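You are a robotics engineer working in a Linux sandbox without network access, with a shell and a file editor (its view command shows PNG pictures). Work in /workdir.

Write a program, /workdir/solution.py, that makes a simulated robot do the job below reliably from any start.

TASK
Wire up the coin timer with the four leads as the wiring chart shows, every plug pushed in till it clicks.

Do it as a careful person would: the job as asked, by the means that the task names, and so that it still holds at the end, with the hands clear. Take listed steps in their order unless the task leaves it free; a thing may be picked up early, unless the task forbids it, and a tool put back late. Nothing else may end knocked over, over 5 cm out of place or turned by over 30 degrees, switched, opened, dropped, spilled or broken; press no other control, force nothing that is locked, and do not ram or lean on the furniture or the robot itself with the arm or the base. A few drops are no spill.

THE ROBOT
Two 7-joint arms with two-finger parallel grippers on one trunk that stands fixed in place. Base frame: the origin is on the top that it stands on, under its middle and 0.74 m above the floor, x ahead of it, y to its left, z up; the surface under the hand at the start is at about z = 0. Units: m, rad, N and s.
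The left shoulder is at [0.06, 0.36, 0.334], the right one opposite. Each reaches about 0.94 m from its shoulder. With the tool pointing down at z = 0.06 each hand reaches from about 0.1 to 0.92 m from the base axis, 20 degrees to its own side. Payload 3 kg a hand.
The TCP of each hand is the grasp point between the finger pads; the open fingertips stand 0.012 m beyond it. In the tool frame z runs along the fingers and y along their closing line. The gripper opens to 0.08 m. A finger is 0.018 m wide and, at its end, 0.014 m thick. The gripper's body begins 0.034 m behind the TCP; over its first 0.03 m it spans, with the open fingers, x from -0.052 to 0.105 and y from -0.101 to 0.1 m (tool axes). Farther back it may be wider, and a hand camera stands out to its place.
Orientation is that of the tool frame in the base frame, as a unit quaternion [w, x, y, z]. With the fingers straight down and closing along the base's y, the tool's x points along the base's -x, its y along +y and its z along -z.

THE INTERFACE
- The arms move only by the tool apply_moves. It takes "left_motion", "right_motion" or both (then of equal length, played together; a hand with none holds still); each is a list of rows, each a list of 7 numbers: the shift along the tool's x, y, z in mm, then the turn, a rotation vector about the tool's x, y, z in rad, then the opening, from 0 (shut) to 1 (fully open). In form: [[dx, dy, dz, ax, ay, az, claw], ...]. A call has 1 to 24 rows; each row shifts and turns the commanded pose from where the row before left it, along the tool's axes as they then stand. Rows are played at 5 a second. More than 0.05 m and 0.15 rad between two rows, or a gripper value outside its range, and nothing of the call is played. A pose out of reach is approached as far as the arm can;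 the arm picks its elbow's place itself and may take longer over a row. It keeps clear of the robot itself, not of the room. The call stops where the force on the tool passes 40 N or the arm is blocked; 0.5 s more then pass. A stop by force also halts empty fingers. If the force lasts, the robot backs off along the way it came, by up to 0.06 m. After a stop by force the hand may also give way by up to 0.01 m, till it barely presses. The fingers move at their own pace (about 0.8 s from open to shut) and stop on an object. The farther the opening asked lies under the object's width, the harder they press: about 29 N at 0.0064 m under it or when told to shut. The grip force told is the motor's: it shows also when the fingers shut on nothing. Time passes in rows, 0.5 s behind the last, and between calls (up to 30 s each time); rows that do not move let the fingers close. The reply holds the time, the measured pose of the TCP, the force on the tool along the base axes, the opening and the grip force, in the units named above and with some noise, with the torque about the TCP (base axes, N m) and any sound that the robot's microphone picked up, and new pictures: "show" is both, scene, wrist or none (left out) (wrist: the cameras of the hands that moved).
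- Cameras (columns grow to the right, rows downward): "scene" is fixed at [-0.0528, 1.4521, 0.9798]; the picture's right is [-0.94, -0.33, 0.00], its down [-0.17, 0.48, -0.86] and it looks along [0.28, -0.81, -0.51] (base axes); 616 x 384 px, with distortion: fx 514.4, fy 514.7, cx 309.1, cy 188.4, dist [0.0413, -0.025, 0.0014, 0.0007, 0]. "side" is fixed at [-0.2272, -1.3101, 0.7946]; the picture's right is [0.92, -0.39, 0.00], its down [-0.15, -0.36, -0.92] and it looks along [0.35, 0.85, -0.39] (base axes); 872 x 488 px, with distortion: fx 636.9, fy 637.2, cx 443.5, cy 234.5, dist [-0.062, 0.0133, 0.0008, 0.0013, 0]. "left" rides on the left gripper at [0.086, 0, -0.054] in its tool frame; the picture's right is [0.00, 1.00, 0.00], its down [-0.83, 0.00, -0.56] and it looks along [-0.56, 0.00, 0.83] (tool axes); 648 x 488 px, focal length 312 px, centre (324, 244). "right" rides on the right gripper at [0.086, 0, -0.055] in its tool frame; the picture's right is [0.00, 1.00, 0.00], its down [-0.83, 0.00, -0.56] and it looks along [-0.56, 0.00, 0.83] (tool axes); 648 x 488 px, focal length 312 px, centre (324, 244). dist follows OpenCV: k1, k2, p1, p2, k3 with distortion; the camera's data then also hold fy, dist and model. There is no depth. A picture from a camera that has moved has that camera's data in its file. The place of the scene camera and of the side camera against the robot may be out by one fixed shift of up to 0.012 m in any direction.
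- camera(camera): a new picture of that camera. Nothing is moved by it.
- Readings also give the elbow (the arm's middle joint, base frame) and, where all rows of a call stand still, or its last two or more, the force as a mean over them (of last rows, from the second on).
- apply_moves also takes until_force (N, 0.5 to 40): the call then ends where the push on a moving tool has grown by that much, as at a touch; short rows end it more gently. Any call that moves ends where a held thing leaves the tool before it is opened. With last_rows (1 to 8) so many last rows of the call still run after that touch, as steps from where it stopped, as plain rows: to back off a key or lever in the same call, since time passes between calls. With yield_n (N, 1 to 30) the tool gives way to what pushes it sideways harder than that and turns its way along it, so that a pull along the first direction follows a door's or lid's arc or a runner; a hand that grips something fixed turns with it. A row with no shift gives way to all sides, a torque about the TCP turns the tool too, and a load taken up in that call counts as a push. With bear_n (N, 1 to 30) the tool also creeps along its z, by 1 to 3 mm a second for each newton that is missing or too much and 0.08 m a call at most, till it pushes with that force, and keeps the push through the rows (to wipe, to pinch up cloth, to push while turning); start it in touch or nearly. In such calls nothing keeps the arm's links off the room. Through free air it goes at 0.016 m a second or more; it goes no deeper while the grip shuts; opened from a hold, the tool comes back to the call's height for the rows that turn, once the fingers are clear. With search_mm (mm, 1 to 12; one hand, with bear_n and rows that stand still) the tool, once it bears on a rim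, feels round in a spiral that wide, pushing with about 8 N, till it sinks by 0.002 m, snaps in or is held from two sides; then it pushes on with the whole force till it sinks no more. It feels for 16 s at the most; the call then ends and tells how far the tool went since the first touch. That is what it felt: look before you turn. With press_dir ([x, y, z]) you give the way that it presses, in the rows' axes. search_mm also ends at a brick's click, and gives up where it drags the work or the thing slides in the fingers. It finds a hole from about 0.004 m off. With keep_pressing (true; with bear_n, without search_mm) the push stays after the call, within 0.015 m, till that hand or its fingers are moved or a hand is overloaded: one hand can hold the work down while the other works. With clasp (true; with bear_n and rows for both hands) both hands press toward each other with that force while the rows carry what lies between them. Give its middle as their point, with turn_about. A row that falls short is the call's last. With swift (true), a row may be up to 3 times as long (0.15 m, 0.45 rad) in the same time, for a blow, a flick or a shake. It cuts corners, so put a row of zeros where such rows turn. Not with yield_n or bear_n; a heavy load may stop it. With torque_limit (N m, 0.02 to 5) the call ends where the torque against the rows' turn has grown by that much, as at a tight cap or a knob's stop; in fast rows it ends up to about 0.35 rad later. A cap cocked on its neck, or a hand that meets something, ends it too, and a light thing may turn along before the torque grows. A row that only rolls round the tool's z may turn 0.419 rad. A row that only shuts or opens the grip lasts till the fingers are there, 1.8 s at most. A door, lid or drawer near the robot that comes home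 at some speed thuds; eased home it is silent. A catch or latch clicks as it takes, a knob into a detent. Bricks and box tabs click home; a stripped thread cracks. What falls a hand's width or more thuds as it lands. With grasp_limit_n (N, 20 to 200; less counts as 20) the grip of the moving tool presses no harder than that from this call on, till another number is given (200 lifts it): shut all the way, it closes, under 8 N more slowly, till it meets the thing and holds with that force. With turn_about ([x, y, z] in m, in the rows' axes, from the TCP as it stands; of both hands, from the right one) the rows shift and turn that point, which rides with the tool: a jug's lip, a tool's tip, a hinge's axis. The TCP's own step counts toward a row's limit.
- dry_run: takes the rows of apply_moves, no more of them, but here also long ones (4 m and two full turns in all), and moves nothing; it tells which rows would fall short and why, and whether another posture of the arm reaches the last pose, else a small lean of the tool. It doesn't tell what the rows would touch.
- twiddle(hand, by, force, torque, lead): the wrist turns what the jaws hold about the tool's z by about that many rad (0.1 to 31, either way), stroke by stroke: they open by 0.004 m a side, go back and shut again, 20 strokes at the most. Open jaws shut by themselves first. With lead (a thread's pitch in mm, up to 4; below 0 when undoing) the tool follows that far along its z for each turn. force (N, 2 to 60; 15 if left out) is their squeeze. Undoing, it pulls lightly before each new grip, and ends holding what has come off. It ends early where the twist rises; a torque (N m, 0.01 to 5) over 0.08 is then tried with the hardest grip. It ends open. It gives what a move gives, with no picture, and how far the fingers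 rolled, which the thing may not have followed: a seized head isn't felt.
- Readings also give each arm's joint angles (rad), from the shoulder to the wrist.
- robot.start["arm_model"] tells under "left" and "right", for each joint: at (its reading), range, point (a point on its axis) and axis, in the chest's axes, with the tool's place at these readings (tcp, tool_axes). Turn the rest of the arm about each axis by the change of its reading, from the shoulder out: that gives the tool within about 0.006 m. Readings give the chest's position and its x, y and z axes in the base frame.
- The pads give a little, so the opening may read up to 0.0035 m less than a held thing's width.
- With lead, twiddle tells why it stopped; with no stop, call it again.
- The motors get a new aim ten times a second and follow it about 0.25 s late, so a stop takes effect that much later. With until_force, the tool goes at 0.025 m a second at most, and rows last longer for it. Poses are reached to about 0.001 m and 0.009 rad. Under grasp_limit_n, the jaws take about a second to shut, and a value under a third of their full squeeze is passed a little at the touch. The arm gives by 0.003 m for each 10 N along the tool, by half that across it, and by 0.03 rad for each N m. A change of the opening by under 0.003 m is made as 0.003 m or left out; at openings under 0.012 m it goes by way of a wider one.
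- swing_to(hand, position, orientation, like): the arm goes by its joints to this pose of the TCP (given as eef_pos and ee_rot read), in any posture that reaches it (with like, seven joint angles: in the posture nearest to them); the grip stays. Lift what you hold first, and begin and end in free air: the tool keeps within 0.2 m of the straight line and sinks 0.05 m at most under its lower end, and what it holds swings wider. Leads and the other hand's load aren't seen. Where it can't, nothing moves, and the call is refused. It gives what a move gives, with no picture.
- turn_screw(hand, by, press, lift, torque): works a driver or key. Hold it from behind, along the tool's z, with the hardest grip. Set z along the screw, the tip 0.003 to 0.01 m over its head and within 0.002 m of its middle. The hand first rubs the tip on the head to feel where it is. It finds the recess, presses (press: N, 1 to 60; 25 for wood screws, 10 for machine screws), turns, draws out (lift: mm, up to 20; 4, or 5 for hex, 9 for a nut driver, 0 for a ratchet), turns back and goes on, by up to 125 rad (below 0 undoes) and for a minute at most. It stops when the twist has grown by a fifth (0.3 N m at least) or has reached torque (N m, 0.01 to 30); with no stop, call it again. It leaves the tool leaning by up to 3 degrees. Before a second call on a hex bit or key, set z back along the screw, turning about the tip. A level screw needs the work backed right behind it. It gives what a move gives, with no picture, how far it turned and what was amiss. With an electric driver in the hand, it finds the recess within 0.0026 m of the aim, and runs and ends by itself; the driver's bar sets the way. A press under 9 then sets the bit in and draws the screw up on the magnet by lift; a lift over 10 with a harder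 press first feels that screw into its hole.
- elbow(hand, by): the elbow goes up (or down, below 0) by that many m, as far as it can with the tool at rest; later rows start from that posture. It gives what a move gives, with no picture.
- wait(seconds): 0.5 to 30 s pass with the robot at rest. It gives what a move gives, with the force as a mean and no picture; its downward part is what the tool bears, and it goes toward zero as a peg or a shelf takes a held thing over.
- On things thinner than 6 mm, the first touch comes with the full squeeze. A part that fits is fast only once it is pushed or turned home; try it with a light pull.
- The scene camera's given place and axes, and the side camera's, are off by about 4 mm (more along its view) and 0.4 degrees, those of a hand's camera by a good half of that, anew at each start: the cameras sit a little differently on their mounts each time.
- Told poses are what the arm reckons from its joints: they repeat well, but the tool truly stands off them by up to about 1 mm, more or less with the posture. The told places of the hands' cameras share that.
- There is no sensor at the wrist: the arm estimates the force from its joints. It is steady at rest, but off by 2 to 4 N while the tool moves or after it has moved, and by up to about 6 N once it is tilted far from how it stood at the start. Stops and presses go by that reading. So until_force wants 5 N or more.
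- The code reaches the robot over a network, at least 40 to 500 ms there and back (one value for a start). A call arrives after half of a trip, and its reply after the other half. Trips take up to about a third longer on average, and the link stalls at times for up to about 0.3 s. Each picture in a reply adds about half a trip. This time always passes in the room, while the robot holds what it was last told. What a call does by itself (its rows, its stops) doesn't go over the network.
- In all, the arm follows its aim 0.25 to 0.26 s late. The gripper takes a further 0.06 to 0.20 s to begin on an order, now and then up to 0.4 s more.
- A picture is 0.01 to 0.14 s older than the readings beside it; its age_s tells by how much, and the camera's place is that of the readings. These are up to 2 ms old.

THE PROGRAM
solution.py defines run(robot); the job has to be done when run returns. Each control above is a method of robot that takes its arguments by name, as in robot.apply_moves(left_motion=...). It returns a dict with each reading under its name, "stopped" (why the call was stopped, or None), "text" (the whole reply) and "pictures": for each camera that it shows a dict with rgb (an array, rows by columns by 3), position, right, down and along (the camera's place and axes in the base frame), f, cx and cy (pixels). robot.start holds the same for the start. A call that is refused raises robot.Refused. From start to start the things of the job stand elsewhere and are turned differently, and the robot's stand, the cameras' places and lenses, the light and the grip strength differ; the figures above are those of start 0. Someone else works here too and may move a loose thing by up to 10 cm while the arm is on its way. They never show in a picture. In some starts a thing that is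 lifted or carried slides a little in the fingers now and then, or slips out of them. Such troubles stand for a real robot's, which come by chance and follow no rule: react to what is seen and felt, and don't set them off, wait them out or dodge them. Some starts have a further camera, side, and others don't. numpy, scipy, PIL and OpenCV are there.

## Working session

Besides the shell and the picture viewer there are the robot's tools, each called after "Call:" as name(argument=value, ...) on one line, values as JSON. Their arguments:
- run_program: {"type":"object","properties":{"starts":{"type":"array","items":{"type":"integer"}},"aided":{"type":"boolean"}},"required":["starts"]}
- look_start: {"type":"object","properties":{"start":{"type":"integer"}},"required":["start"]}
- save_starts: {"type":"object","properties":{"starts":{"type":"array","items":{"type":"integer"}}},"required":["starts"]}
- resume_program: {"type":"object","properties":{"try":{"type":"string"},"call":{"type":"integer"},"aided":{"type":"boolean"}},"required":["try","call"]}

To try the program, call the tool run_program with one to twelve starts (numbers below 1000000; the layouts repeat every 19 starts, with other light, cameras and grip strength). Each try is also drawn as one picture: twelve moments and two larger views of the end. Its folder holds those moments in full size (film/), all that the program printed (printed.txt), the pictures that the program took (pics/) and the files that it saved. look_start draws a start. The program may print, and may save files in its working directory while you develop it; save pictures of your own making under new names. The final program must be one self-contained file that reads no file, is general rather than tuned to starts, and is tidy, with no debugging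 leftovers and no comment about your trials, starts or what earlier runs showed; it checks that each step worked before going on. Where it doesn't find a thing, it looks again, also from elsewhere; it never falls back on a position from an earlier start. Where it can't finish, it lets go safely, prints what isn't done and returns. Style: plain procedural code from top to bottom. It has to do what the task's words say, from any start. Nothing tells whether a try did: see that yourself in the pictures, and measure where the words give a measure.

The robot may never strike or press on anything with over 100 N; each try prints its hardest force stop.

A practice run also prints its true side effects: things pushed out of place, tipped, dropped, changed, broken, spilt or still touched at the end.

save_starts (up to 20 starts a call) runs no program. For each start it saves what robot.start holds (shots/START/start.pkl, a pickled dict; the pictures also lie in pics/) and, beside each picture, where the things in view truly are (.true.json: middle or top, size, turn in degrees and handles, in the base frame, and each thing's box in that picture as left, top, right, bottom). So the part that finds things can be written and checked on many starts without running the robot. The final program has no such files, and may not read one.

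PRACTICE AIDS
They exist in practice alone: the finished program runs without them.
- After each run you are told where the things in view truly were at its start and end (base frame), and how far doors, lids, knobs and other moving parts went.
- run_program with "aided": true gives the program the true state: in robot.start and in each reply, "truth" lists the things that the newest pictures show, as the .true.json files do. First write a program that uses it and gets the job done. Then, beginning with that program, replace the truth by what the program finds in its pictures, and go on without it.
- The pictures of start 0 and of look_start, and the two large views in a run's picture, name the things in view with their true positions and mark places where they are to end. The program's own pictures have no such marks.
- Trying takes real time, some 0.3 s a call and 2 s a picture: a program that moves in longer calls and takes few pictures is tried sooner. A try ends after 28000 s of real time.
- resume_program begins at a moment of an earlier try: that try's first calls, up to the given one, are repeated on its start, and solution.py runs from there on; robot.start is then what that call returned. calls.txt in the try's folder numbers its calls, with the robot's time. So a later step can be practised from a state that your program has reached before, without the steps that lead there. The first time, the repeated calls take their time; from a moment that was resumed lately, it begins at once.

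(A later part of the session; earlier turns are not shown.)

```bash
cd /workdir; sed -n 420,860p dev/main.py
```

```text
        for offset in (PORTS[port] for port in ports if port.startswith('timer')):
            drawing[(np.abs(y - offset) < .014) & (np.abs(z) < .013)] = 20
            drawing += 70 * port_rim(colour in FLAT, y - offset, z)[..., None]
    ys = middles[0] + across[0] + step * np.arange(len(middles) + len(across) - 1)
    found = []
    for face in faces:
        front = sample(camera, camera['rgb'].astype(np.float32), grid([face], ys, PORT_Z + ups)[0])
        match = cv2.matchTemplate(front, drawing, cv2.TM_CCOEFF_NORMED)[:, 0] * ramp(front.std(), 3, 6)
        found.append((match.max(), face, middles[match.argmax()]))
    return max(found)


def find_port(camera, place, flat):
    """A port's middle on the face near the place given, and how well it is seen."""
    inner, outer = np.arange(-36, 37) * .00025, np.arange(-52, 53) * .00025
    front = sample(camera, camera['grey'], place + grid([0], outer, outer)[0])
    rim = port_rim(flat, *np.moveaxis(grid(inner, inner), -1, 0))
    _, quality, _, (up, across) = cv2.minMaxLoc(cv2.matchTemplate(front, rim, cv2.TM_CCOEFF_NORMED))
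    return place + np.array([0, across - 16, up - 16]) * .00025, quality


def plug_outline(camera, plug):
    """A plug's body and the start of its cable, as two convex outlines in the picture."""
    body = grid(*np.outer(BODY / 2 - .0004, [-1, 1])).reshape(-1, 3)
    ring = np.array([[0, 1, 0], [0, 0, 1], [0, -1, 0], [0, 0, -1]])
    tail = np.r_[ring * .004 - X * .014, ring * .0022 - X * .036]
    axes = turned(*plug[3:])
    return [outline(camera, plug[:3] + part @ axes.T) for part in (body, tail)]


def plug_cover(camera, plug, image):
    """The image's sum within a plug's outline, and the outline's area."""
    parts = plug_outline(camera, plug)
    corners = np.concatenate(parts)[:, 0] // 16
    low = np.clip(corners.min(0) - 2, 0, np.array(image.shape[::-1]) - 1)
    patch = image[low[1]:max(corners[:, 1].max() + 3, low[1] + 1), low[0]:max(corners[:, 0].max() + 3, low[0] + 1)]
    inside = np.zeros(patch.shape, np.uint8)
    for part in parts:
        cv2.fillConvexPoly(inside, (part - low * 16).astype(np.int32), 255, cv2.LINE_AA, 4)
    return float((patch * inside).sum()) / 255, cv2.contourArea(parts[0]) / 256 * 1.25


def evidence(camera, colour):
    """1 where a pixel has the lead's colour, 0 where another lead may hide it, else -1."""
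    own = camera['masks'][colour]
    hidden = cv2.dilate(np.max([camera['masks'][other] for other in WIRING if other != colour], 0), np.ones((3, 3)))
    return cv2.GaussianBlur(own - (1 - own) * (1 - hidden), (0, 0), .8)


def fit_plug(views, plug, free=(0, 1, 3)):
    """Shifts and turns a plug till its outline fits some (camera, evidence) best; gives it, and how well it fits."""
    areas = [plug_cover(camera, plug, image)[1] for camera, image in views]

    def fit(guess):
        return np.mean([plug_cover(camera, guess, image)[0] / area for (camera, image), area in zip(views, areas)])

    best = fit(plug)
    for size in (1, .5, .25, .12):
        changes = np.diag([.002, .002, .002, 8, 4])[list(free), :len(plug)] * size
        for _ in range(12):
            score, guess = max(((fit(plug + change), plug + change) for change in np.r_[changes, -changes]), key=lambda pair: pair[0])
            if score <= best:
                break
            best, plug = score, guess
    return plug, best


def blot_out(camera, plug, image):
    for part in plug_outline(camera, plug):
        cv2.fillConvexPoly(image, part, -1, cv2.LINE_8, 4)
        cv2.polylines(image, [part], True, -1, 6, cv2.LINE_8, 4)


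def find_plugs(s, camera, colour):
    """The plugs of a lead that lie on the bench in this picture, the clearest first."""
    image, bench = evidence(camera, colour), bench_points(s)
    seated = s.filled.intersection(WIRING[colour])
    for port in seated:
        blot_out(camera, seated_plug(s, port), image)
    plugs = []
    while len(plugs) + len(seated) < 2:
        top = sample(camera, image.clip(0), bench)
        blobs = cv2.GaussianBlur(top, (0, 0), 2.5) - 1.5 * cv2.blur(top, (31, 31))
        fits = []
        while not fits or (len(fits) < 12 and blobs.max() > .15):
            spot = bench[np.unravel_index(blobs.argmax(), blobs.shape)]
            blobs[norm(bench - spot, axis=2) < .012] = -1
            guesses = [np.append(spot, heading) for heading in range(-180, 180, 20)]
            guesses.sort(key=lambda plug: np.divide(*plug_cover(camera, plug, image)))
            fits += [fit_plug([(camera, image)], guess) for guess in guesses[-3:] + [guesses[-1] + [0, 0, 0, 180]]]
        # A plug has little of its own colour round it.
        fits = [(plug, quality - 2 * max(0, clutter(camera, [colour], plug, .03, .03) - .3)) for plug, quality in fits]
        plug, quality = max(fits, key=lambda pair: pair[1])
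        if quality < .15:
            break
        plugs.append(np.append(plug[:3], wrap(plug[3])))
        blot_out(camera, plug, image)
    return plugs


def follow_cable(camera, colour, plug):
    """Places and headings along the cable behind a plug, as far as it is clearly seen."""
    place, heading = plug[:3] * [1, 1, 0] + turned(plug[3]) @ [-.024, 0, .003], plug[3]
    trail = []
    for _ in range(12):
        headings = heading + np.arange(-24, 25, 3)
        backward = -np.array([turned(guess) @ X for guess in headings])
        ahead = place + backward[:, None] * np.linspace(.004, .022, 10)[:, None]
        seen = sample(camera, camera['masks'][colour], ahead).mean(1)
        best = (seen - .002 * np.abs(headings - heading)).argmax()
        if seen[best] < .15:
            break
        place, heading = place + backward[best] * .01, headings[best]
        trail.append(np.append(place, heading))
    return trail


def clutter(camera, colours, spot, length, breadth):
    """The share of a patch of the bench round a spot that these leads cover."""
    patch = grid(np.arange(-length, length, .001), np.arange(-breadth, breadth, .001), [0])[:, :, 0]
    points = spot[:3] + patch @ turned(spot[3]).T
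    return sum(float((sample(camera, camera['masks'][colour], points) > .4).mean()) for colour in colours)


def crossings(s, camera):
    """The pairs of leads (upper, lower) where the one is seen to interrupt the other."""
    bench = grid(np.arange(.08, s.face - .02, .0015), s.middle + np.arange(-.36, .34, .0015), [.003])[:, :, 0]
    tops = {colour: sample(camera, mask, bench) for colour, mask in camera['masks'].items()}
    lines = [np.outer([-11, -8, -5, 5, 8, 11], turned(heading)[:2, 0]).round().astype(int) for heading in range(0, 180, 8)]
    gaps = {colour: np.max([np.min([np.roll(top, shift, (0, 1)) for shift in line], 0) for line in lines], 0) - top
            for colour, top in tops.items()}
    over = {(upper, lower): (tops[upper] * gaps[lower].clip(0)).sum() for upper, lower in permutations(WIRING, 2)}
    return {pair for pair in over if over[pair] > 1.5 + over[pair[::-1]]}


# ---------------------------------------------------------------- looking the bench over

def go_to(s, pose):
    """Takes whichever hand suits to a pose in free air."""
    rise(s)
    return begin(s, [pose], [s.hand]) or begin(s, [pose])


def get_ready(s):
    """Lifts both hands, checks their cameras and parks them."""
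    for s.hand in HANDS:
        place, axes = tool_pose(s)
        move(s, [(np.append(place[:2], max(place[2], .44)), axes)], OPEN)
    for s.hand in HANDS:
        checked = check_camera(s)
        if not any(swing(s, PARKED) for _ in range(3)):
            raise Stuck('an arm cannot be moved aside')
        if not checked:
            check_camera(s)


def find_rig(s):
    """Finds the timer from high up, then measures it from nearer by."""
    for x, y in ((.28, .1), (.28, -.1), (.28, .3), (.2, .1), (.36, 0), (.36, .2)):
        if not go_to(s, (np.array([x, y, .38]), tool(0, 0))):
            continue
        quality, face, middle = find_timer(picture(s), np.arange(.28, .7, .004), np.arange(-.3, .5, .002))
        if quality < .4:
            continue
        unknown, s.face, s.middle = (s.face, s.middle), face, middle
        if go_to(s, (np.array([face - .11, middle, .21]), tool(0, 12))):
            around = np.arange(-.02, .02, .0005)
            quality, s.face, s.middle = find_timer(picture(s), face + around, middle + around)
            if quality > .55:
                return
        s.face, s.middle = unknown
    raise Stuck('the timer was not found')


def cable_points(s, camera, colour):
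    """Points along a lead as a picture from above shows it. Near a port that holds it, it hangs above the bench."""
    points = bench_points(s)
    for port in s.filled.intersection(WIRING[colour]):
        near = np.abs(points[..., 1] - port_place(s, port)[1]) < .07
        points[near, 2] = (.003 + .039 * ramp(s.face - points[..., 0], .13, .045))[near]
    top = sample(camera, camera['masks'][colour], points)
    thin = (cv2.blur(top, (3, 3)) > .25) & (cv2.blur(top, (25, 25)) < .35) & (points[..., 0] < s.face - .025)
    return np.unique((points[thin] / .006).round(), axis=0) * .006


def survey(s, offset):
    """Looks down on the bench: which ports hold their plug, and where the plug for each other port lies."""
    if not go_to(s, (np.array([s.face - .09, s.middle + .03, .36]) + offset, tool(0, -34))):
        raise Stuck('no arm reaches over the bench')
    s.view = picture(s)
    shares = {port: np.divide(*plug_cover(s.view, seated_plug(s, port), s.view['masks'][LEAD[port]])) for port in PORTS}
    s.filled = {port for port in PORTS if shares[port] > (.25 if port in s.home else .5)}
    s.home &= s.filled
    s.loose = {}
    for colour, ports in WIRING.items():
        plugs, empty = find_plugs(s, s.view, colour), [port for port in ports if port not in s.filled]
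        left = Y + sum(turned(plug[3]) @ Y for plug in plugs)
        plugs.sort(key=lambda plug: -plug[:3] @ left)
        if len(plugs) < len(empty):
            empty.sort(key=lambda port: sum(abs(port_place(s, port)[1] - plug[1]) for plug in plugs))
        s.loose.update(zip(empty, plugs))
    s.cables = {colour: cable_points(s, s.view, colour) for colour in WIRING}
    crossed = [tuple(2 * list(WIRING).index(colour) for colour in pair) for pair in crossings(s, s.view)]
    s.layers = tuple(pair[::-1] if pair[::-1] in crossed else pair for pair in s.layers)


# ---------------------------------------------------------------- planning
# The plugs are numbered by their ports, in the order of the chart, so that plug i ^ 1 is the mate of plug i.
# A layout tells for each plug the number of its place: i is its port, 8 + i where it lies now, the rest are spots.
# A lead goes by the number of its first plug, and the layers tell for each two leads which is on top: (upper, lower).
# Costs are counted in moves.

def spots_on_bench(s):
    backs, lefts = np.moveaxis(grid(BACKS, LEFTS).reshape(-1, 2), -1, 0)
    return np.c_[s.face - backs, s.middle + lefts, np.tile([BODY[2] / 2, 0], (len(backs), 1))]


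def spot_number(s, points):
    """The place number of the spot nearest to each point."""
    row, column = (np.interp(offset, values, range(len(values))).round().astype(int)
                   for offset, values in ((s.face - points[..., 0], BACKS), (points[..., 1] - s.middle, LEFTS)))
    return 16 + row * len(LEFTS) + column


def nearness(spots, places, spread):
    return np.exp(-(norm(spots[:, None, :2] - places[..., :2], axis=-1) / spread) ** 2)


def out_of_reach(s, way, heading, lean):
    """For each spot, how doubtful (0 to 1) it is that a hand can take a plug there and go on along a way."""
    spots = spots_on_bench(s)
    tried = spots.reshape(len(BACKS), -1, 4)[1::2, ::3].reshape(-1, 4) + [0, 0, 0, heading]
    fine = np.zeros(len(tried), bool)
    for hand in HANDS:
        ends = [posture for _, posture in postures(s, way[::-1], [hand])]
        if ends:
            plug, places = np.array([0, 0, 0, heading]), np.tile(tried[:, :3], (len(ends), 1))
            path = [(places + place, axes) for place, axes in way_down(plug, lean) + way_up(plug, lean)] + way
            fine |= (slack_along(s, hand, np.repeat(ends, len(tried), 0), path[::-1], .04) > .1).reshape(len(ends), -1).any(0)
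    fine &= [hand_fits(s, way_down(plug, lean)[-1:], AJAR) for plug in tried]
    weights = nearness(spots, tried, .025)
    return 1 - weights @ fine / weights.sum(1)


def size_up_reach(s):
    """What each spot adds to the cost of taking each plug there, and to that of going on to its port."""
    middle = np.array([s.face - .08, s.middle, BODY[2] / 2, 0])
    s.take_costs = np.tile(5 * out_of_reach(s, way_onto(middle, 10), 0, 10), (8, 1))
    goals = [seated_plug(s, port) for port in LEAD]
    s.port_costs = np.array([3 * out_of_reach(s, way_in(goal) + [holding(goal)], 20 * outward(i), LEAN) for i, goal in enumerate(goals)])


def outward(i):
    """1 for the left plug of a lead, -1 for the right one."""
    return 1 - 2 * (i % 2)


def layout_now(s):
    return tuple(i + 8 * (port not in s.filled) for i, port in enumerate(LEAD))


def sprung(i, plug, mate):
    """The heading that the stiff cable gives plug i, lying so far from its mate."""
    side, gap = outward(i), plug[:2] - mate[:2]
    least = np.degrees(np.arctan2(-gap[0], side * gap[1])) + min(550 * (norm(gap) - .2), 60)
    return side * max(side * plug[3], least) if norm(gap) > .17 else plug[3]


def bow(ends):
    """Points along the cable between two plugs."""
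    part = np.linspace(0, 1, 36)[:, None]
    chord = ends[0, :2] + (ends[1, :2] - ends[0, :2]) * part ** 2 * (3 - 2 * part)
    first, last = np.c_[np.cos(np.radians(ends[:, 3])), np.sin(np.radians(ends[:, 3]))]
    bows = chord - np.linspace(0, .8, 21)[:, None, None] * part * (1 - part) * (first * (1 - part) + last * part)
    return bows[np.abs(norm(np.diff(bows, axis=1), axis=2).sum(1) - LENGTH).argmin()]


def foresee(s, k, pair):
    """What the lead of plugs k and k + 1 is like in a pair of places.

    Gives its points, the half of them that is next to each plug, how much (0 to 1) it hinders the fingers
    at each place, and by how much each of its plugs is turned too far for the hand to fit before the rig.
    """
    if (k, pair) not in s.foreseen:
        ends, as_seen = s.places[list(pair)], pair == layout_now(s)[k:k + 2]
        for end in (0, 1):
            if pair[end] >= 8 and not as_seen:
                ends[end, 3] = sprung(end, ends[end], ends[1 - end])
        curve = bow(ends)
        points = np.r_[ends[:, :2], s.cables[list(WIRING)[k // 2]][:, :2] if as_seen else curve]
        along = cdist(points, curve).argmin(1) / (len(curve) - 1)
        widths = np.where(np.arange(len(points)) < 2, .024, .009)
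        for seat in ends[np.array(pair) < 8]:
            widths = np.maximum(widths, .024 * ramp(norm(points - seat[:2], axis=1), .15, .1))
        dx, dy = (points[:, axis] - s.places[:, axis, None] for axis in (0, 1))
        cos, sin = (turn(np.radians(s.places[:, 3:])) for turn in (np.cos, np.sin))
        ahead, aside = dx * cos + dy * sin, dy * cos - dx * sin
        clear = (np.hypot(np.maximum(np.abs(ahead + .004) - .02, 0), aside) - widths).min(1)
        back = s.face - ends[:, 0]
        excess = np.abs(ends[:, 3]) - np.where(back < .095, np.degrees(np.arcsin(ramp(back, -.006, .095))), 90)
        s.foreseen[k, pair] = SimpleNamespace(points=points, halves=(points[along < .55], points[along > .45]),
                                              hinders=ramp(clear, .009 if as_seen else .016, 0), excess=excess)
    return s.foreseen[k, pair]


def others_on(s, layout, i):
    """How much the other leads hinder the fingers at each place."""
    return np.max([foresee(s, k, layout[k:k + 2]).hinders for k in range(0, 8, 2) if k != i & 6], 0)


def awkward(s, layout, i):
    """How awkward (0 to 1) plug i is to grip."""
    hindered = max(foresee(s, k, layout[k:k + 2]).hinders[layout[i]] for k in range(0, 8, 2) if k != i & 6)
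    excess = foresee(s, i & 6, layout[i & 6:][:2]).excess[i % 2]
    return max(hindered, min(max(excess, 0) / 35, 1) ** 2)


def lying_on(s, layout, layers, i):
    """The leads that lie across plug i's half of its cable."""
    found = []
    for upper in (upper for upper, lower in layers if lower == i & 6):
        key = upper, layout[upper:upper + 2], i, layout[i & 6:][:2]
        if key not in s.foreseen:
            half = foresee(s, i & 6, key[3]).halves[i % 2]
            s.foreseen[key] = cdist(foresee(s, *key[:2]).points, half).min(initial=1) < .012
        found += [upper] * bool(s.foreseen[key])
    return found


def hooking(s, layout, layers, i):
    """What it costs that plug i goes to each place under other leads: little, unless it passes one and hooks it."""
    costs = np.zeros(len(s.places))
    for upper in lying_on(s, layout, layers, i) + lying_on(s, layout, layers, i ^ 1):
        key = upper, layout[upper:upper + 2], layout[i]
        if key not in s.foreseen:
            ways, points = s.places[:, :2] - s.places[layout[i], :2], foresee(s, *key[:2]).points - s.places[layout[i], :2]
            lengths = s.apart[layout[i]]
            ahead, aside = (ways / (lengths[:, None] + 1e-6) @ rows.T for rows in (points, points[:, ::-1] * [1, -1]))
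            past = (lengths - np.where((np.abs(aside) < .01) & (ahead > 0), ahead, 1).min(1)).clip(0)
            s.foreseen[key] = (.15 + 2 * lengths + ramp(past, 0, .03) + HOOKING * past) * (lengths > 0)
        costs += s.foreseen[key]
    return costs


def trouble_ahead(s, layout, layers, i):
    """A guess at what the other leads will add to the cost of bringing plug i to its port."""
    finished = tuple(pair for pair in layers if layout[pair[0]:][:2] == (pair[0], pair[0] + 1))
    return 2 * awkward(s, layout, i) + hooking(s, layout, finished, i)[i] + .5 * len(lying_on(s, layout, layers, i))


def prepare_plan(s):
    """Lists the places, and what a move and the rest of a lead's way would cost with no other lead about.

    The tables have a row for each place of a plug and a column for each place of its mate.
    A plug that is not seen is taken to lie before its port.
    """
    seats = [seated_plug(s, port) for port in LEAD]
    s.places = np.vstack(seats + [s.loose.get(port, seat - [.1, 0, 0, 0]) for port, seat in zip(LEAD, seats)] + [spots_on_bench(s)])
    s.foreseen, s.barred = {}, np.zeros((8, len(s.places)))
    s.barred[:, 16:] = 5 * nearness(s.places[16:], s.places[8:16], .02).T
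    s.taking, s.going_on = (costs[:, spot_number(s, s.places) - 16] for costs in (s.take_costs, s.port_costs))
    number, back = np.arange(len(s.places)), s.face - s.places[:, 0]
    gap = s.places[:, :2] - s.places[:, None, :2]
    s.apart = length = norm(gap, axis=2)
    behind = (gap[..., 0] + (-.07 - gap[..., 0]) * ramp(length, SPAN, SPAN + .08)).clip(-.2, .2)
    trailing = s.places[:, None, :2] + np.stack([behind, np.sign(gap[..., 1]) * np.sqrt(SPAN ** 2 - behind ** 2)], 2)
    s.dragged = np.where((length > SPAN) & (number >= 8), spot_number(s, trailing), number)
    pulling = np.where(number < 8, 50 * ramp(length, SPAN - .04, SPAN + .06) ** 2, .5 * ramp(length, SPAN - .05, SPAN) + 2 * (length - SPAN).clip(0))
    own = np.where((number >= 16) & (back > .04), 2 * np.abs(back - .09), 99)
    s.moving = [1 + np.where(number == i, 0, own)[:, None] + pulling + 8 * ramp(-gap[..., 1] * outward(i), .07, 0) for i in range(8)]
    s.walking = np.full((8,) + length.shape, 99.)
    for i in list(range(8)) * 6:
        s.walking[i, i, i ^ 1] = 0
        total = s.moving[i] + np.take_along_axis(s.walking[i], s.dragged, 1)
        left = np.where(number < 8, 99, s.taking[i])[:, None] + np.minimum(total[16:].min(0), s.going_on[i, :, None] + total[i])
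        s.walking[i] = np.minimum(left, s.walking[i])
        s.walking[i ^ 1] = s.walking[i].T


def placing_costs(s, layout, i):
    """What it costs to put plug i at each place in this layout, with what its mate would be dragged across."""
    mate, covered = layout[i ^ 1], others_on(s, layout, i)
    costs = s.moving[i][:, mate] + 2.5 * covered * (np.arange(len(covered)) >= 16) + s.barred[i] * (layout == layout_now(s))
    drags = s.dragged[:, mate] != mate
    way = s.places[s.dragged[drags, mate], None, :2] - s.places[mate, :2]
    met = covered[spot_number(s, s.places[mate, :2] + way * np.linspace(.15, 1.15, 8)[:, None])]
    costs[drags] += met.max(1, initial=0) + 2 * met[:, -3:].mean(1)
    return costs


def best_spots(s, layout, i, count):
    """The best spots for plug i, apart from each other, with an eye to what the other leads will cover."""
    costs = placing_costs(s, layout, i) + s.walking[i, range(len(s.places)), s.dragged[:, layout[i ^ 1]]]
    costs += .3 * others_on(s, tuple(range(8)), i) + .5 * np.abs(s.places[:, 1] - s.places[i, 1])
    costs[:16] = np.inf
    spots = []
    for _ in range(count):
        spots.append(int(costs.argmin()))
        costs[norm(s.places[:, :2] - s.places[spots[-1], :2], axis=1) < .03] = np.inf
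    return spots


def move_costs(s, layout, layers, i):
    """What it costs to take plug i up and put it at each place."""
    grip_cost = awkward(s, layout, i)
    costs = placing_costs(s, layout, i) + s.taking[i, layout[i]] + 2.5 * grip_cost + hooking(s, layout, layers, i)
    costs[i] += 3.5 * grip_cost + s.going_on[i, layout[i]]
    return costs + hooking(s, layout, layers, i ^ 1)[s.dragged[:, layout[i ^ 1]]]


def after_move(s, layout, layers, i, place):
    """The layout and the layers once plug i is at a place. Its lead is then on top, unless it lay under another."""
    after = list(layout)
    after[i], after[i ^ 1] = place, int(s.dragged[place, layout[i ^ 1]])
    above = lying_on(s, layout, layers, i) + lying_on(s, layout, layers, i ^ 1)
    return tuple(after), tuple(pair[::-1] if pair[1] == i & 6 and pair[0] not in above else pair for pair in layers)


def next_layouts(s, layout, layers):
    """All sensible moves from a layout: the cost, the move (plug, place), and the layout and layers after it."""
    for i, port in enumerate(LEAD):
        if layout[i] != i and port in s.loose:
            costs = move_costs(s, layout, layers, i)
            for place in [i] + best_spots(s, layout, i, 3):
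                if costs[place] < 50:
                    yield costs[place], (i, place), *after_move(s, layout, layers, i, place)


def cost_of(s, moves):
    """What these moves cost from the present layout, with a heavy fine for each plug that they leave loose."""
    layout, layers, spent = layout_now(s), s.layers, 0
    for i, place in moves:
        spent += move_costs(s, layout, layers, i)[place] if layout[i] != i and list(LEAD)[i] in s.loose else 99
        layout, layers = after_move(s, layout, layers, i, place)
    return spent + 50 * sum(place >= 8 for place in layout)


def the_best(states, count):
    """The cheapest states; each one makes others with the same plugs in their ports seem dearer."""
    ranked, rivals = [], Counter()
    for state in sorted(states):
```

```bash
cd /workdir; sed -n 860,1271p dev/main.py
```

```text
    for state in sorted(states):
        seated = tuple(place < 8 for place in state[3])
        ranked.append((state[0] + .7 * rivals[seated], state))
        rivals[seated] += 1
    return [state for _, state in sorted(ranked)[:count]]


def search(s):
    """Cheap moves that bring every plug to its port, found by a beam search over unlike layouts."""
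    # Layouts compete only with those that have as many plugs in their ports, and only the best of each kind goes on.
    stage, best = [(0, 0, (), layout_now(s), s.layers)], ()
    while stage:
        best, fresh, kinds, further = min(stage)[2], stage, {}, {}
        for _ in range(4):
            found = {}
            for _, spent, moves, layout, layers in fresh:
                for cost, last, after, stacked in next_layouts(s, layout, layers):
                    walks = [s.walking[k][after[k:k + 2]] for k in range(0, 8, 2)]
                    kind = (*(min(place // 8, 2) for place in after), *(int(walk) for walk in walks))
                    if spent + cost + sum(walks) < kinds.get(kind, np.inf):
                        total = spent + cost + sum(walks) + sum(trouble_ahead(s, after, stacked, k) for k in range(8) if after[k] != k)
                        if total < kinds.get(kind, np.inf):
                            kinds[kind] = total
                            (further if last[0] == last[1] else found)[kind] = (total, spent + cost, moves + (last,), after, stacked)
            fresh = the_best(found.values(), BEAM // 2)
        stage = the_best(further.values(), BEAM)
    return best


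def trimmed(s, moves):
    """These moves without any that only add to their cost."""
    for k in reversed(range(len(moves))):
        moves = min(moves, moves[:k] + moves[k + 1:], key=lambda choice: cost_of(s, choice))
    return moves


def plan(s):
    """Keeps what is left of the last plan, unless a new one is cheaper."""
    s.moves = min(trimmed(s, s.moves), trimmed(s, search(s)), key=lambda moves: cost_of(s, moves))
    return s.moves


# ---------------------------------------------------------------- handling a plug

def plugs_besides(s, port):
    """Every plug on the bench or in a port but the one for this port."""
    return [s.loose.get(other, seated_plug(s, other)) for other in (s.filled | s.loose.keys()) - {port}]


def holding(plug, offset=(0, 0, 0), lean=LEAN):
    """The tool's pose that holds a plug, shifted in the plug's axes."""
    hold = HOLD * [lean / LEAN, 1, 1] - Z * .0025 * (1 - lean / LEAN)
    return plug[:3] + turned(plug[3]) @ (hold + offset), tool(plug[3], lean)


def skewed(plug, skew):
    """A plug as it lies once the closing fingers have turned it by an angle, which also squeezes it forward."""
    ahead = turned(plug[3] + skew) @ X
    return plug + np.append(ahead * (.008 + .00018 * abs(skew)) - turned(plug[3]) @ X * .008, skew)


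def opening_for(skew):
    return AJAR + .0003 * abs(skew)


def way_down(plug, lean=LEAN):
    """From a look at a plug from above, by way of a close look, to the grip on it."""
    top = holding(plug, (-.015, 0, .144))[0], tool(plug[3], lean * 2 / 3)
    return [top] + [holding(plug, offset, lean) for offset in ((-.022, 0, .05), (-.008, 0, .02), (0, 0, 0))]


def way_up(plug, lean=LEAN):
    return [holding(plug, offset, lean) for offset in ((-.006, 0, .02), (-.008, 0, CARRY_Z - .016))]


def way_in(goal):
    """To just before a port and a little under it, where the port shows above the held plug."""
    return [holding(goal, (-.04, 0, CARRY_Z - .05)), holding(goal, (-.035, 0, 0)), holding(goal, (-.028, 0, -.014))]


def way_onto(spot, lean=LEAN):
    return [holding(spot, (0, 0, height), lean) for height in (CARRY_Z - .016, .02, SHALLOW)]


def pick_up(s, port, skew, lean, shallow):
    """From above a plug, measures it twice and grips it; gives how it then lies, or None.

    A shallow grip keeps the fingertips above cables that lie beside the plug.
    """
    colour, plug, opening = LEAD[port], s.loose[port], opening_for(skew)
    above, rest = picture(s), WIRING.keys() - {colour}
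    view = above, evidence(above, colour)
    seen, quality = fit_plug([view], plug)
    if quality < .4 or norm(seen[:2] - plug[:2]) > .015 or abs(wrap(seen[3] - plug[3])) > 20:
        return None
    if not move(s, way_down(skewed(seen, skew), lean)[1:2], opening, .03, until_force=12):
        return None
    close = picture(s)
    plug, _ = fit_plug([view, (close, evidence(close, colour))], seen, free=(0, 1, 2, 3))
    if np.divide(*plug_cover(close, plug, evidence(close, colour))) < .45 or lies_across(above, rest, plug):
        return None
    if hangs_between([cable_points(s, above, other) for other in rest], skewed(plug, skew), opening):
        return None
    s.lifted = SHALLOW * (shallow or clutter(above, rest, plug - np.append(turned(plug[3]) @ X * .01, 0), .014, .032) > .01)
    plug[2] = max(BODY[2] / 2, plug[2] - .001) + s.lifted
    plug = skewed(plug, skew)
    if not hand_fits(s, way_down(plug, lean)[1:], opening - .003, plugs_besides(s, port), 0):
        return None
    move(s, way_down(plug, lean)[2:], opening, .008, until_force=8)
    if norm(tool_pose(s)[0] - holding(plug, lean=lean)[0]) > (.0065 if shallow else .004):
        return None
    grip(s, SHUT)
    if not .011 < width(s) < BODY[1]:
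        grip(s, opening)
        return None
    return plug


def lies_across(camera, colours, plug):
    """Whether one of these leads hides a part of a plug's body."""
    top = plug[:3] + grid(np.arange(-.012, .012, .001), np.arange(-.005, .0051, .001), [BODY[2] / 2])[:, :, 0] @ turned(plug[3]).T
    return sum((sample(camera, camera['masks'][colour], top) > .4).mean() for colour in colours) > .03


def hangs_between(cables, plug, opening):
    """Whether one of these cables hangs where the fingers would close on it together with a plug."""
    points = np.concatenate(cables)
    ahead, aside, _ = ((points[points[:, 2] > .01] - plug[:3]) @ turned(plug[3])).T
    return ((np.abs(ahead + .006) < .022) & (np.abs(aside) < opening / 2 + .002)).sum() > 1


def in_hand(s, camera, colour):
    """How far the held plug stands above its proper place, at its tip and between the pads; None if not held well.

    Seen from behind, a plug that points up looks taller, and one that points down has its rear raised.
    """
    heights = np.arange(-.02, .02, .0002)
    rear = tool_pose(s)[0] - HOLD - X * BODY[0] / 2
    strips = [sample(camera, camera['masks'][colour], rear + grid([0], side * np.linspace(.003, .0055, 6), heights)[0]) for side in (1, -1)]
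    run = np.cumsum(2 * np.mean(strips, 1).min(0) - 1)
    bottom, top = heights[run[:100].argmin()], heights[100 + run[100:].argmax()]
    raised = bottom + .0071
    pitch = 60 * max(0, top - bottom - .0158) - 70 * max(0, raised + s.lifted - .001)
    if width(s) < .011 or top - bottom < .011 or abs(pitch) > .25 or abs(raised + s.lifted) > .006:
        return None
    return raised + .038 * pitch, raised + .008 * pitch


def set_down(s, way):
    """Carries the held plug along a way that ends on the bench; tells whether it got there."""
    if move(s, way[:-1], SHUT, .02, until_force=12):
        move(s, way[-1:], SHUT, .008, until_force=7)
    return norm(tool_pose(s)[0] - way[-1][0]) < .01


def lay_down(s, port):
    """Lays the held plug on a free spot of the bench, and lets go."""
    tries, lean = 0, np.degrees(np.arccos(-tool_pose(s)[1][2, 2]))
    for spot in s.places[best_spots(s, layout_now(s), list(LEAD).index(port), 20)]:
        place, axes = tool_pose(s)
        clear = np.array([min(place[0], s.face - .06), place[1], place[2]])
        way = [(clear, axes), (np.append(clear[:2], CARRY_Z), axes)] + way_onto(spot, lean)
        if width(s) < .003 or tries > 2:
            break
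        if hand_fits(s, way, AJAR, plugs_besides(s, port)) and can_follow(s, way):
            if set_down(s, way):
                break
            tries += 1
    grip(s, AJAR)


def ease_off(s):
    """Takes back what is left of a push."""
    for _ in range(4):
        force = np.array(s.now[s.hand + '_force'])
        if norm(force) > 8:
            play(s, [[*(tool_pose(s)[1].T @ force * .2), 0, 0, 0, SHUT], [0] * 7])


def push(s, aim, home):
    """Pushes the held plug's tip into its port, then brings the pads in line and pushes on till it clicks."""
    place, axes = aim
    press = dict(bear_n=27, press_dir=(axes.T @ X).tolist())
    s.clicked = False
    if not move(s, [(place - X * .005, axes)], SHUT, .002, until_force=8):
        play(s, [[0] * 7] * 5, search_mm=4, **press)
    for wiggle in np.array([0 * Z, -Z, Z, Y, -Y]) * .002:
        off = home[0] + wiggle - tool_pose(s)[0]
        if s.clicked or width(s) < .011 or not -.006 < off[0] < .009 or norm(off[1:]) > .01:
            break
        play(s, [[*(axes.T @ (off * [0, 250, 250])), 0, 0, 0, SHUT]] * 4 + [[0] * 7] * 4, **press)
    ease_off(s)
    return s.clicked


def plug_in(s, port):
    """Aims the held plug at its port by sight and pushes it in, twice if need be."""
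    colour, goal = LEAD[port], seated_plug(s, port)
    for _ in range(2):
        if not move(s, way_in(goal)[1:], SHUT, .008, until_force=14):
            return False
        camera = picture(s, 4)
        raised = in_hand(s, camera, colour)
        if raised is None:
            return False
        middle, quality = find_port(camera, port_place(s, port), colour in FLAT)
        if quality > .33:
            goal[1:3] = middle[1:]
        tip = .012 if colour in FLAT else .009
        move(s, [holding(goal, (-tip - gap, 0, -raised[0])) for gap in (.009, .005)], SHUT, .008)
        if push(s, *(holding(goal, (0, 0, -height)) for height in raised)):
            return True
        place, axes = tool_pose(s)
        move(s, [(place - X * .02, axes)], SHUT, .006)
    return False


def in_turn(s, port, ways):
    """Ways to take a plug: in their order, or at random once it has given trouble."""
    ways = list(ways)
    if s.setbacks[port] > 1:
        s.dice.shuffle(ways)
    return ways


def skews_for(plug):
    """Angles at which the hand may come down on a plug, straight first, then turned toward the rig."""
    return np.array([0, 12, -12, 24, -24]) * (-1 if plug[3] > 0 else 1)


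def can_grip(s, port, skew, lean):
    """Whether the hand has room to come down on a plug at this angle."""
    held, opening = skewed(s.loose[port], skew), opening_for(skew)
    return (not hangs_between([s.cables[colour] for colour in WIRING if colour != LEAD[port]], held, opening - .006)
            and hand_fits(s, way_down(held, lean), opening - .003, plugs_besides(s, port)))


def connect(s, port):
    """Takes a plug from the bench to its port. Gives None if no hand can do that from where it lies."""
    goal, others = seated_plug(s, port), plugs_besides(s, port)
    for skew in in_turn(s, port, skews_for(s.loose[port])):
        held = skewed(s.loose[port], skew)
        way = way_up(held) + way_in(goal)
        if can_grip(s, port, skew, LEAN) and hand_fits(s, way, BODY[1], others):
            if begin(s, way_down(held) + way + [holding(goal)]):
                break
    else:
        return None
    plug = pick_up(s, port, skew, LEAN, False)
    if plug is None:
        return False
    if move(s, way_up(plug) + way_in(goal)[:1], SHUT, .02, until_force=14) and plug_in(s, port):
        s.home.add(port)
        grip(s, AJAR)
    else:
        lay_down(s, port)
    return True


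def shift_by_body(s, port, spot):
    """Takes a plug to a spot on the bench. Gives None if no hand can do that."""
    plug, others = s.loose[port], plugs_besides(s, port)
    for skew, lean, turn in in_turn(s, port, product(skews_for(plug), (10, LEAN, 0), (1, 0))):
        held, onto = skewed(plug, skew), way_onto(spot * [1, 1, 1, turn], lean)
        way = way_up(held, lean) + onto
        if can_grip(s, port, skew, lean) and hand_fits(s, way, AJAR - .003, others):
            if begin(s, way_down(held, lean) + way):
                break
    else:
        return None
    plug = pick_up(s, port, skew, lean, True)
    if plug is None:
        return False
    if set_down(s, way_up(plug, lean) + onto):
        grip(s, AJAR)
    else:
        lay_down(s, port)
    return True


def shift_by_cable(s, port, spot):
    """Draws a plug out by its cable and takes it to a spot on the bench. Gives None if no hand can do that."""
    colour, plug, others = LEAD[port], s.loose[port], plugs_besides(s, port)
    holds = list(enumerate(follow_cable(s.view, colour, plug)))[1:]
    for (count, place), lean, skew in in_turn(s, port, product(holds, (0, 15), (0, 25, -25))):
        height, behind = .0125 + lean * .00012, .034 + .01 * count
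        grab = (np.append(place[:2], height), tool(place[3] + skew, lean))
        down = [(grab[0] + Z * .15, grab[1]), (grab[0] + Z * .05, grab[1]), grab]
        end = (np.append((spot[:3] - turned(spot[3]) @ X * behind)[:2], height + .001), tool(spot[3], lean))
        drawn = grab[0] + turned(place[3]) @ [-.03, 0, .008]
        way = [(drawn, grab[1]), (drawn + Z * .06, grab[1]), (end[0] + Z * .068, end[1]), (end[0] + Z * .02, end[1]), end]
        if clutter(s.view, WIRING.keys() - {colour}, place, .014, .024) < .01 and hand_fits(s, down, AJAR + .006, others + [plug]):
            if hand_fits(s, [grab] + way, BODY[1], others) and begin(s, down + way):
                break
    else:
        return None
    move(s, down[1:2], AJAR + .006, .03, until_force=12)
    camera = picture(s)
    if clutter(camera, [colour], place, .006, .008) < .1:
        return False
    move(s, down[2:], AJAR + .006, .008, until_force=7)
    grip(s, SHUT)
    held = width(s) > .001
    if held and not set_down(s, way):
        place, axes = tool_pose(s)
        move(s, [(np.append(place[:2], end[0][2]), axes)], SHUT, .008, until_force=7)
    grip(s, AJAR)
    return held


def shift(s, i, place):
    """Moves plug i to a spot, by its body if the fingers have room there, else by its cable."""
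    port, spot, layout = list(LEAD)[i], s.places[place].copy(), layout_now(s)
    spot[3] = outward(i) * np.clip(outward(i) * sprung(i, spot, s.places[s.dragged[place, layout[i ^ 1]]]), 12, 30)
    hindered = others_on(s, layout, i)[8 + i] > .9 or s.setbacks[port] % 2 == 1
    for means in (shift_by_body, shift_by_cable)[::-1 if hindered else 1]:
        done = means(s, port, spot)
        if done is not None:
            return done
    return None


def grip_seated(s, port, way):
    """Grips a plug that sits in its port, with a hand that can go on along a way."""
    down = way_down(seated_plug(s, port))
    rise(s)
    if not begin(s, down + way) or not move(s, down[1:], AJAR, .012, until_force=8):
        return False
    grip(s, SHUT)
    return True


def pull_out(s, port):
    """Takes a plug that sits in its port without having clicked back to the bench."""
    out = [holding(seated_plug(s, port), (-.035, 0, 0))]
    gripped = grip_seated(s, port, out)
    if gripped:
        move(s, out, SHUT, .004)
        lay_down(s, port)
    return gripped


def press_home(s, port):
    """Presses a plug home once more, since a tug on its lead may have drawn it out a little without a sound."""
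    if grip_seated(s, port, []):
        if width(s) > .011:
            play(s, [[0] * 7] * 5, bear_n=20, press_dir=(tool_pose(s)[1].T @ X).tolist())
            ease_off(s)
        grip(s, AJAR)


def next_step(s):
    """Makes the first move of the best plan that the arms can follow. Tells whether anything could be tried."""
    prepare_plan(s)
    if any(pull_out(s, port) for port in s.filled - s.home):
        return True
    for _ in range(14):
        moves = plan(s)
        if not moves:
            break
        (i, place), layout = moves[0], layout_now(s)
        port = list(LEAD)[i]
        done = connect(s, port) if place == i else shift(s, i, place)
        s.setbacks[port] = 0 if done else s.setbacks[port] + (done is not None)
        # What has not worked from here is made dearer for later plans.
        here = nearness(s.places[16:], s.places[8 + i], .025)[:, 0]
        if not done:
            (s.port_costs if place == i else s.take_costs)[i] += max(.7, 1.2 * s.setbacks[port]) * here
        if done:
            s.layers = after_move(s, layout, s.layers, i, place)[1]
        if done is not None:
            return True
        s.barred[i, place] = 99
        if place != i:
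            s.barred[i, 16:] += 1.5 + 99 * nearness(s.places[16:], s.places[place], .025)[:, 0]
    return False


def wire_up(s):
    views = [(0, 0, 0), (-.02, .14, -.06), (-.02, -.14, -.06), (-.06, 0, .03)]
    idle, pressed = 0, False
    for _ in range(MOST_STEPS):
        survey(s, np.array(views[idle % len(views)]))
        if len(s.home) < len(PORTS):
            idle, pressed = 0 if next_step(s) else idle + 1, False
        elif pressed:
            return
        else:
            for port in PORTS:
                press_home(s, port)
            pressed = True
        if idle > 2 * len(views):
            raise Stuck('no plug is found that a hand can take')
    raise Stuck('too many setbacks')


def run(robot):
    # Till the rig is found, it is taken to stand close by, so that the hands keep high.
    s = SimpleNamespace(robot=robot, now=robot.start, hand='left', face=.3, middle=.1, home=set(), clicked=False, lifted=0,
                        camera_shift={'left': np.zeros(3), 'right': np.zeros(3)},
                        grey={'left': np.ones(3), 'right': np.ones(3)},
                        layers=tuple(combinations(range(0, 8, 2), 2)), moves=(), setbacks=dict.fromkeys(PORTS, 0), dice=np.random.default_rng(0))
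    try:
        get_ready(s)
        find_rig(s)
        size_up_reach(s)
        wire_up(s)
        print('All four leads are plugged in.')
    except (Stuck, robot.Refused) as reason:
        grip(s, AJAR)
        rise(s)
        print(f'Stopped: {reason}. Not plugged in: {", ".join(sorted(set(PORTS) - s.home))}.')
```

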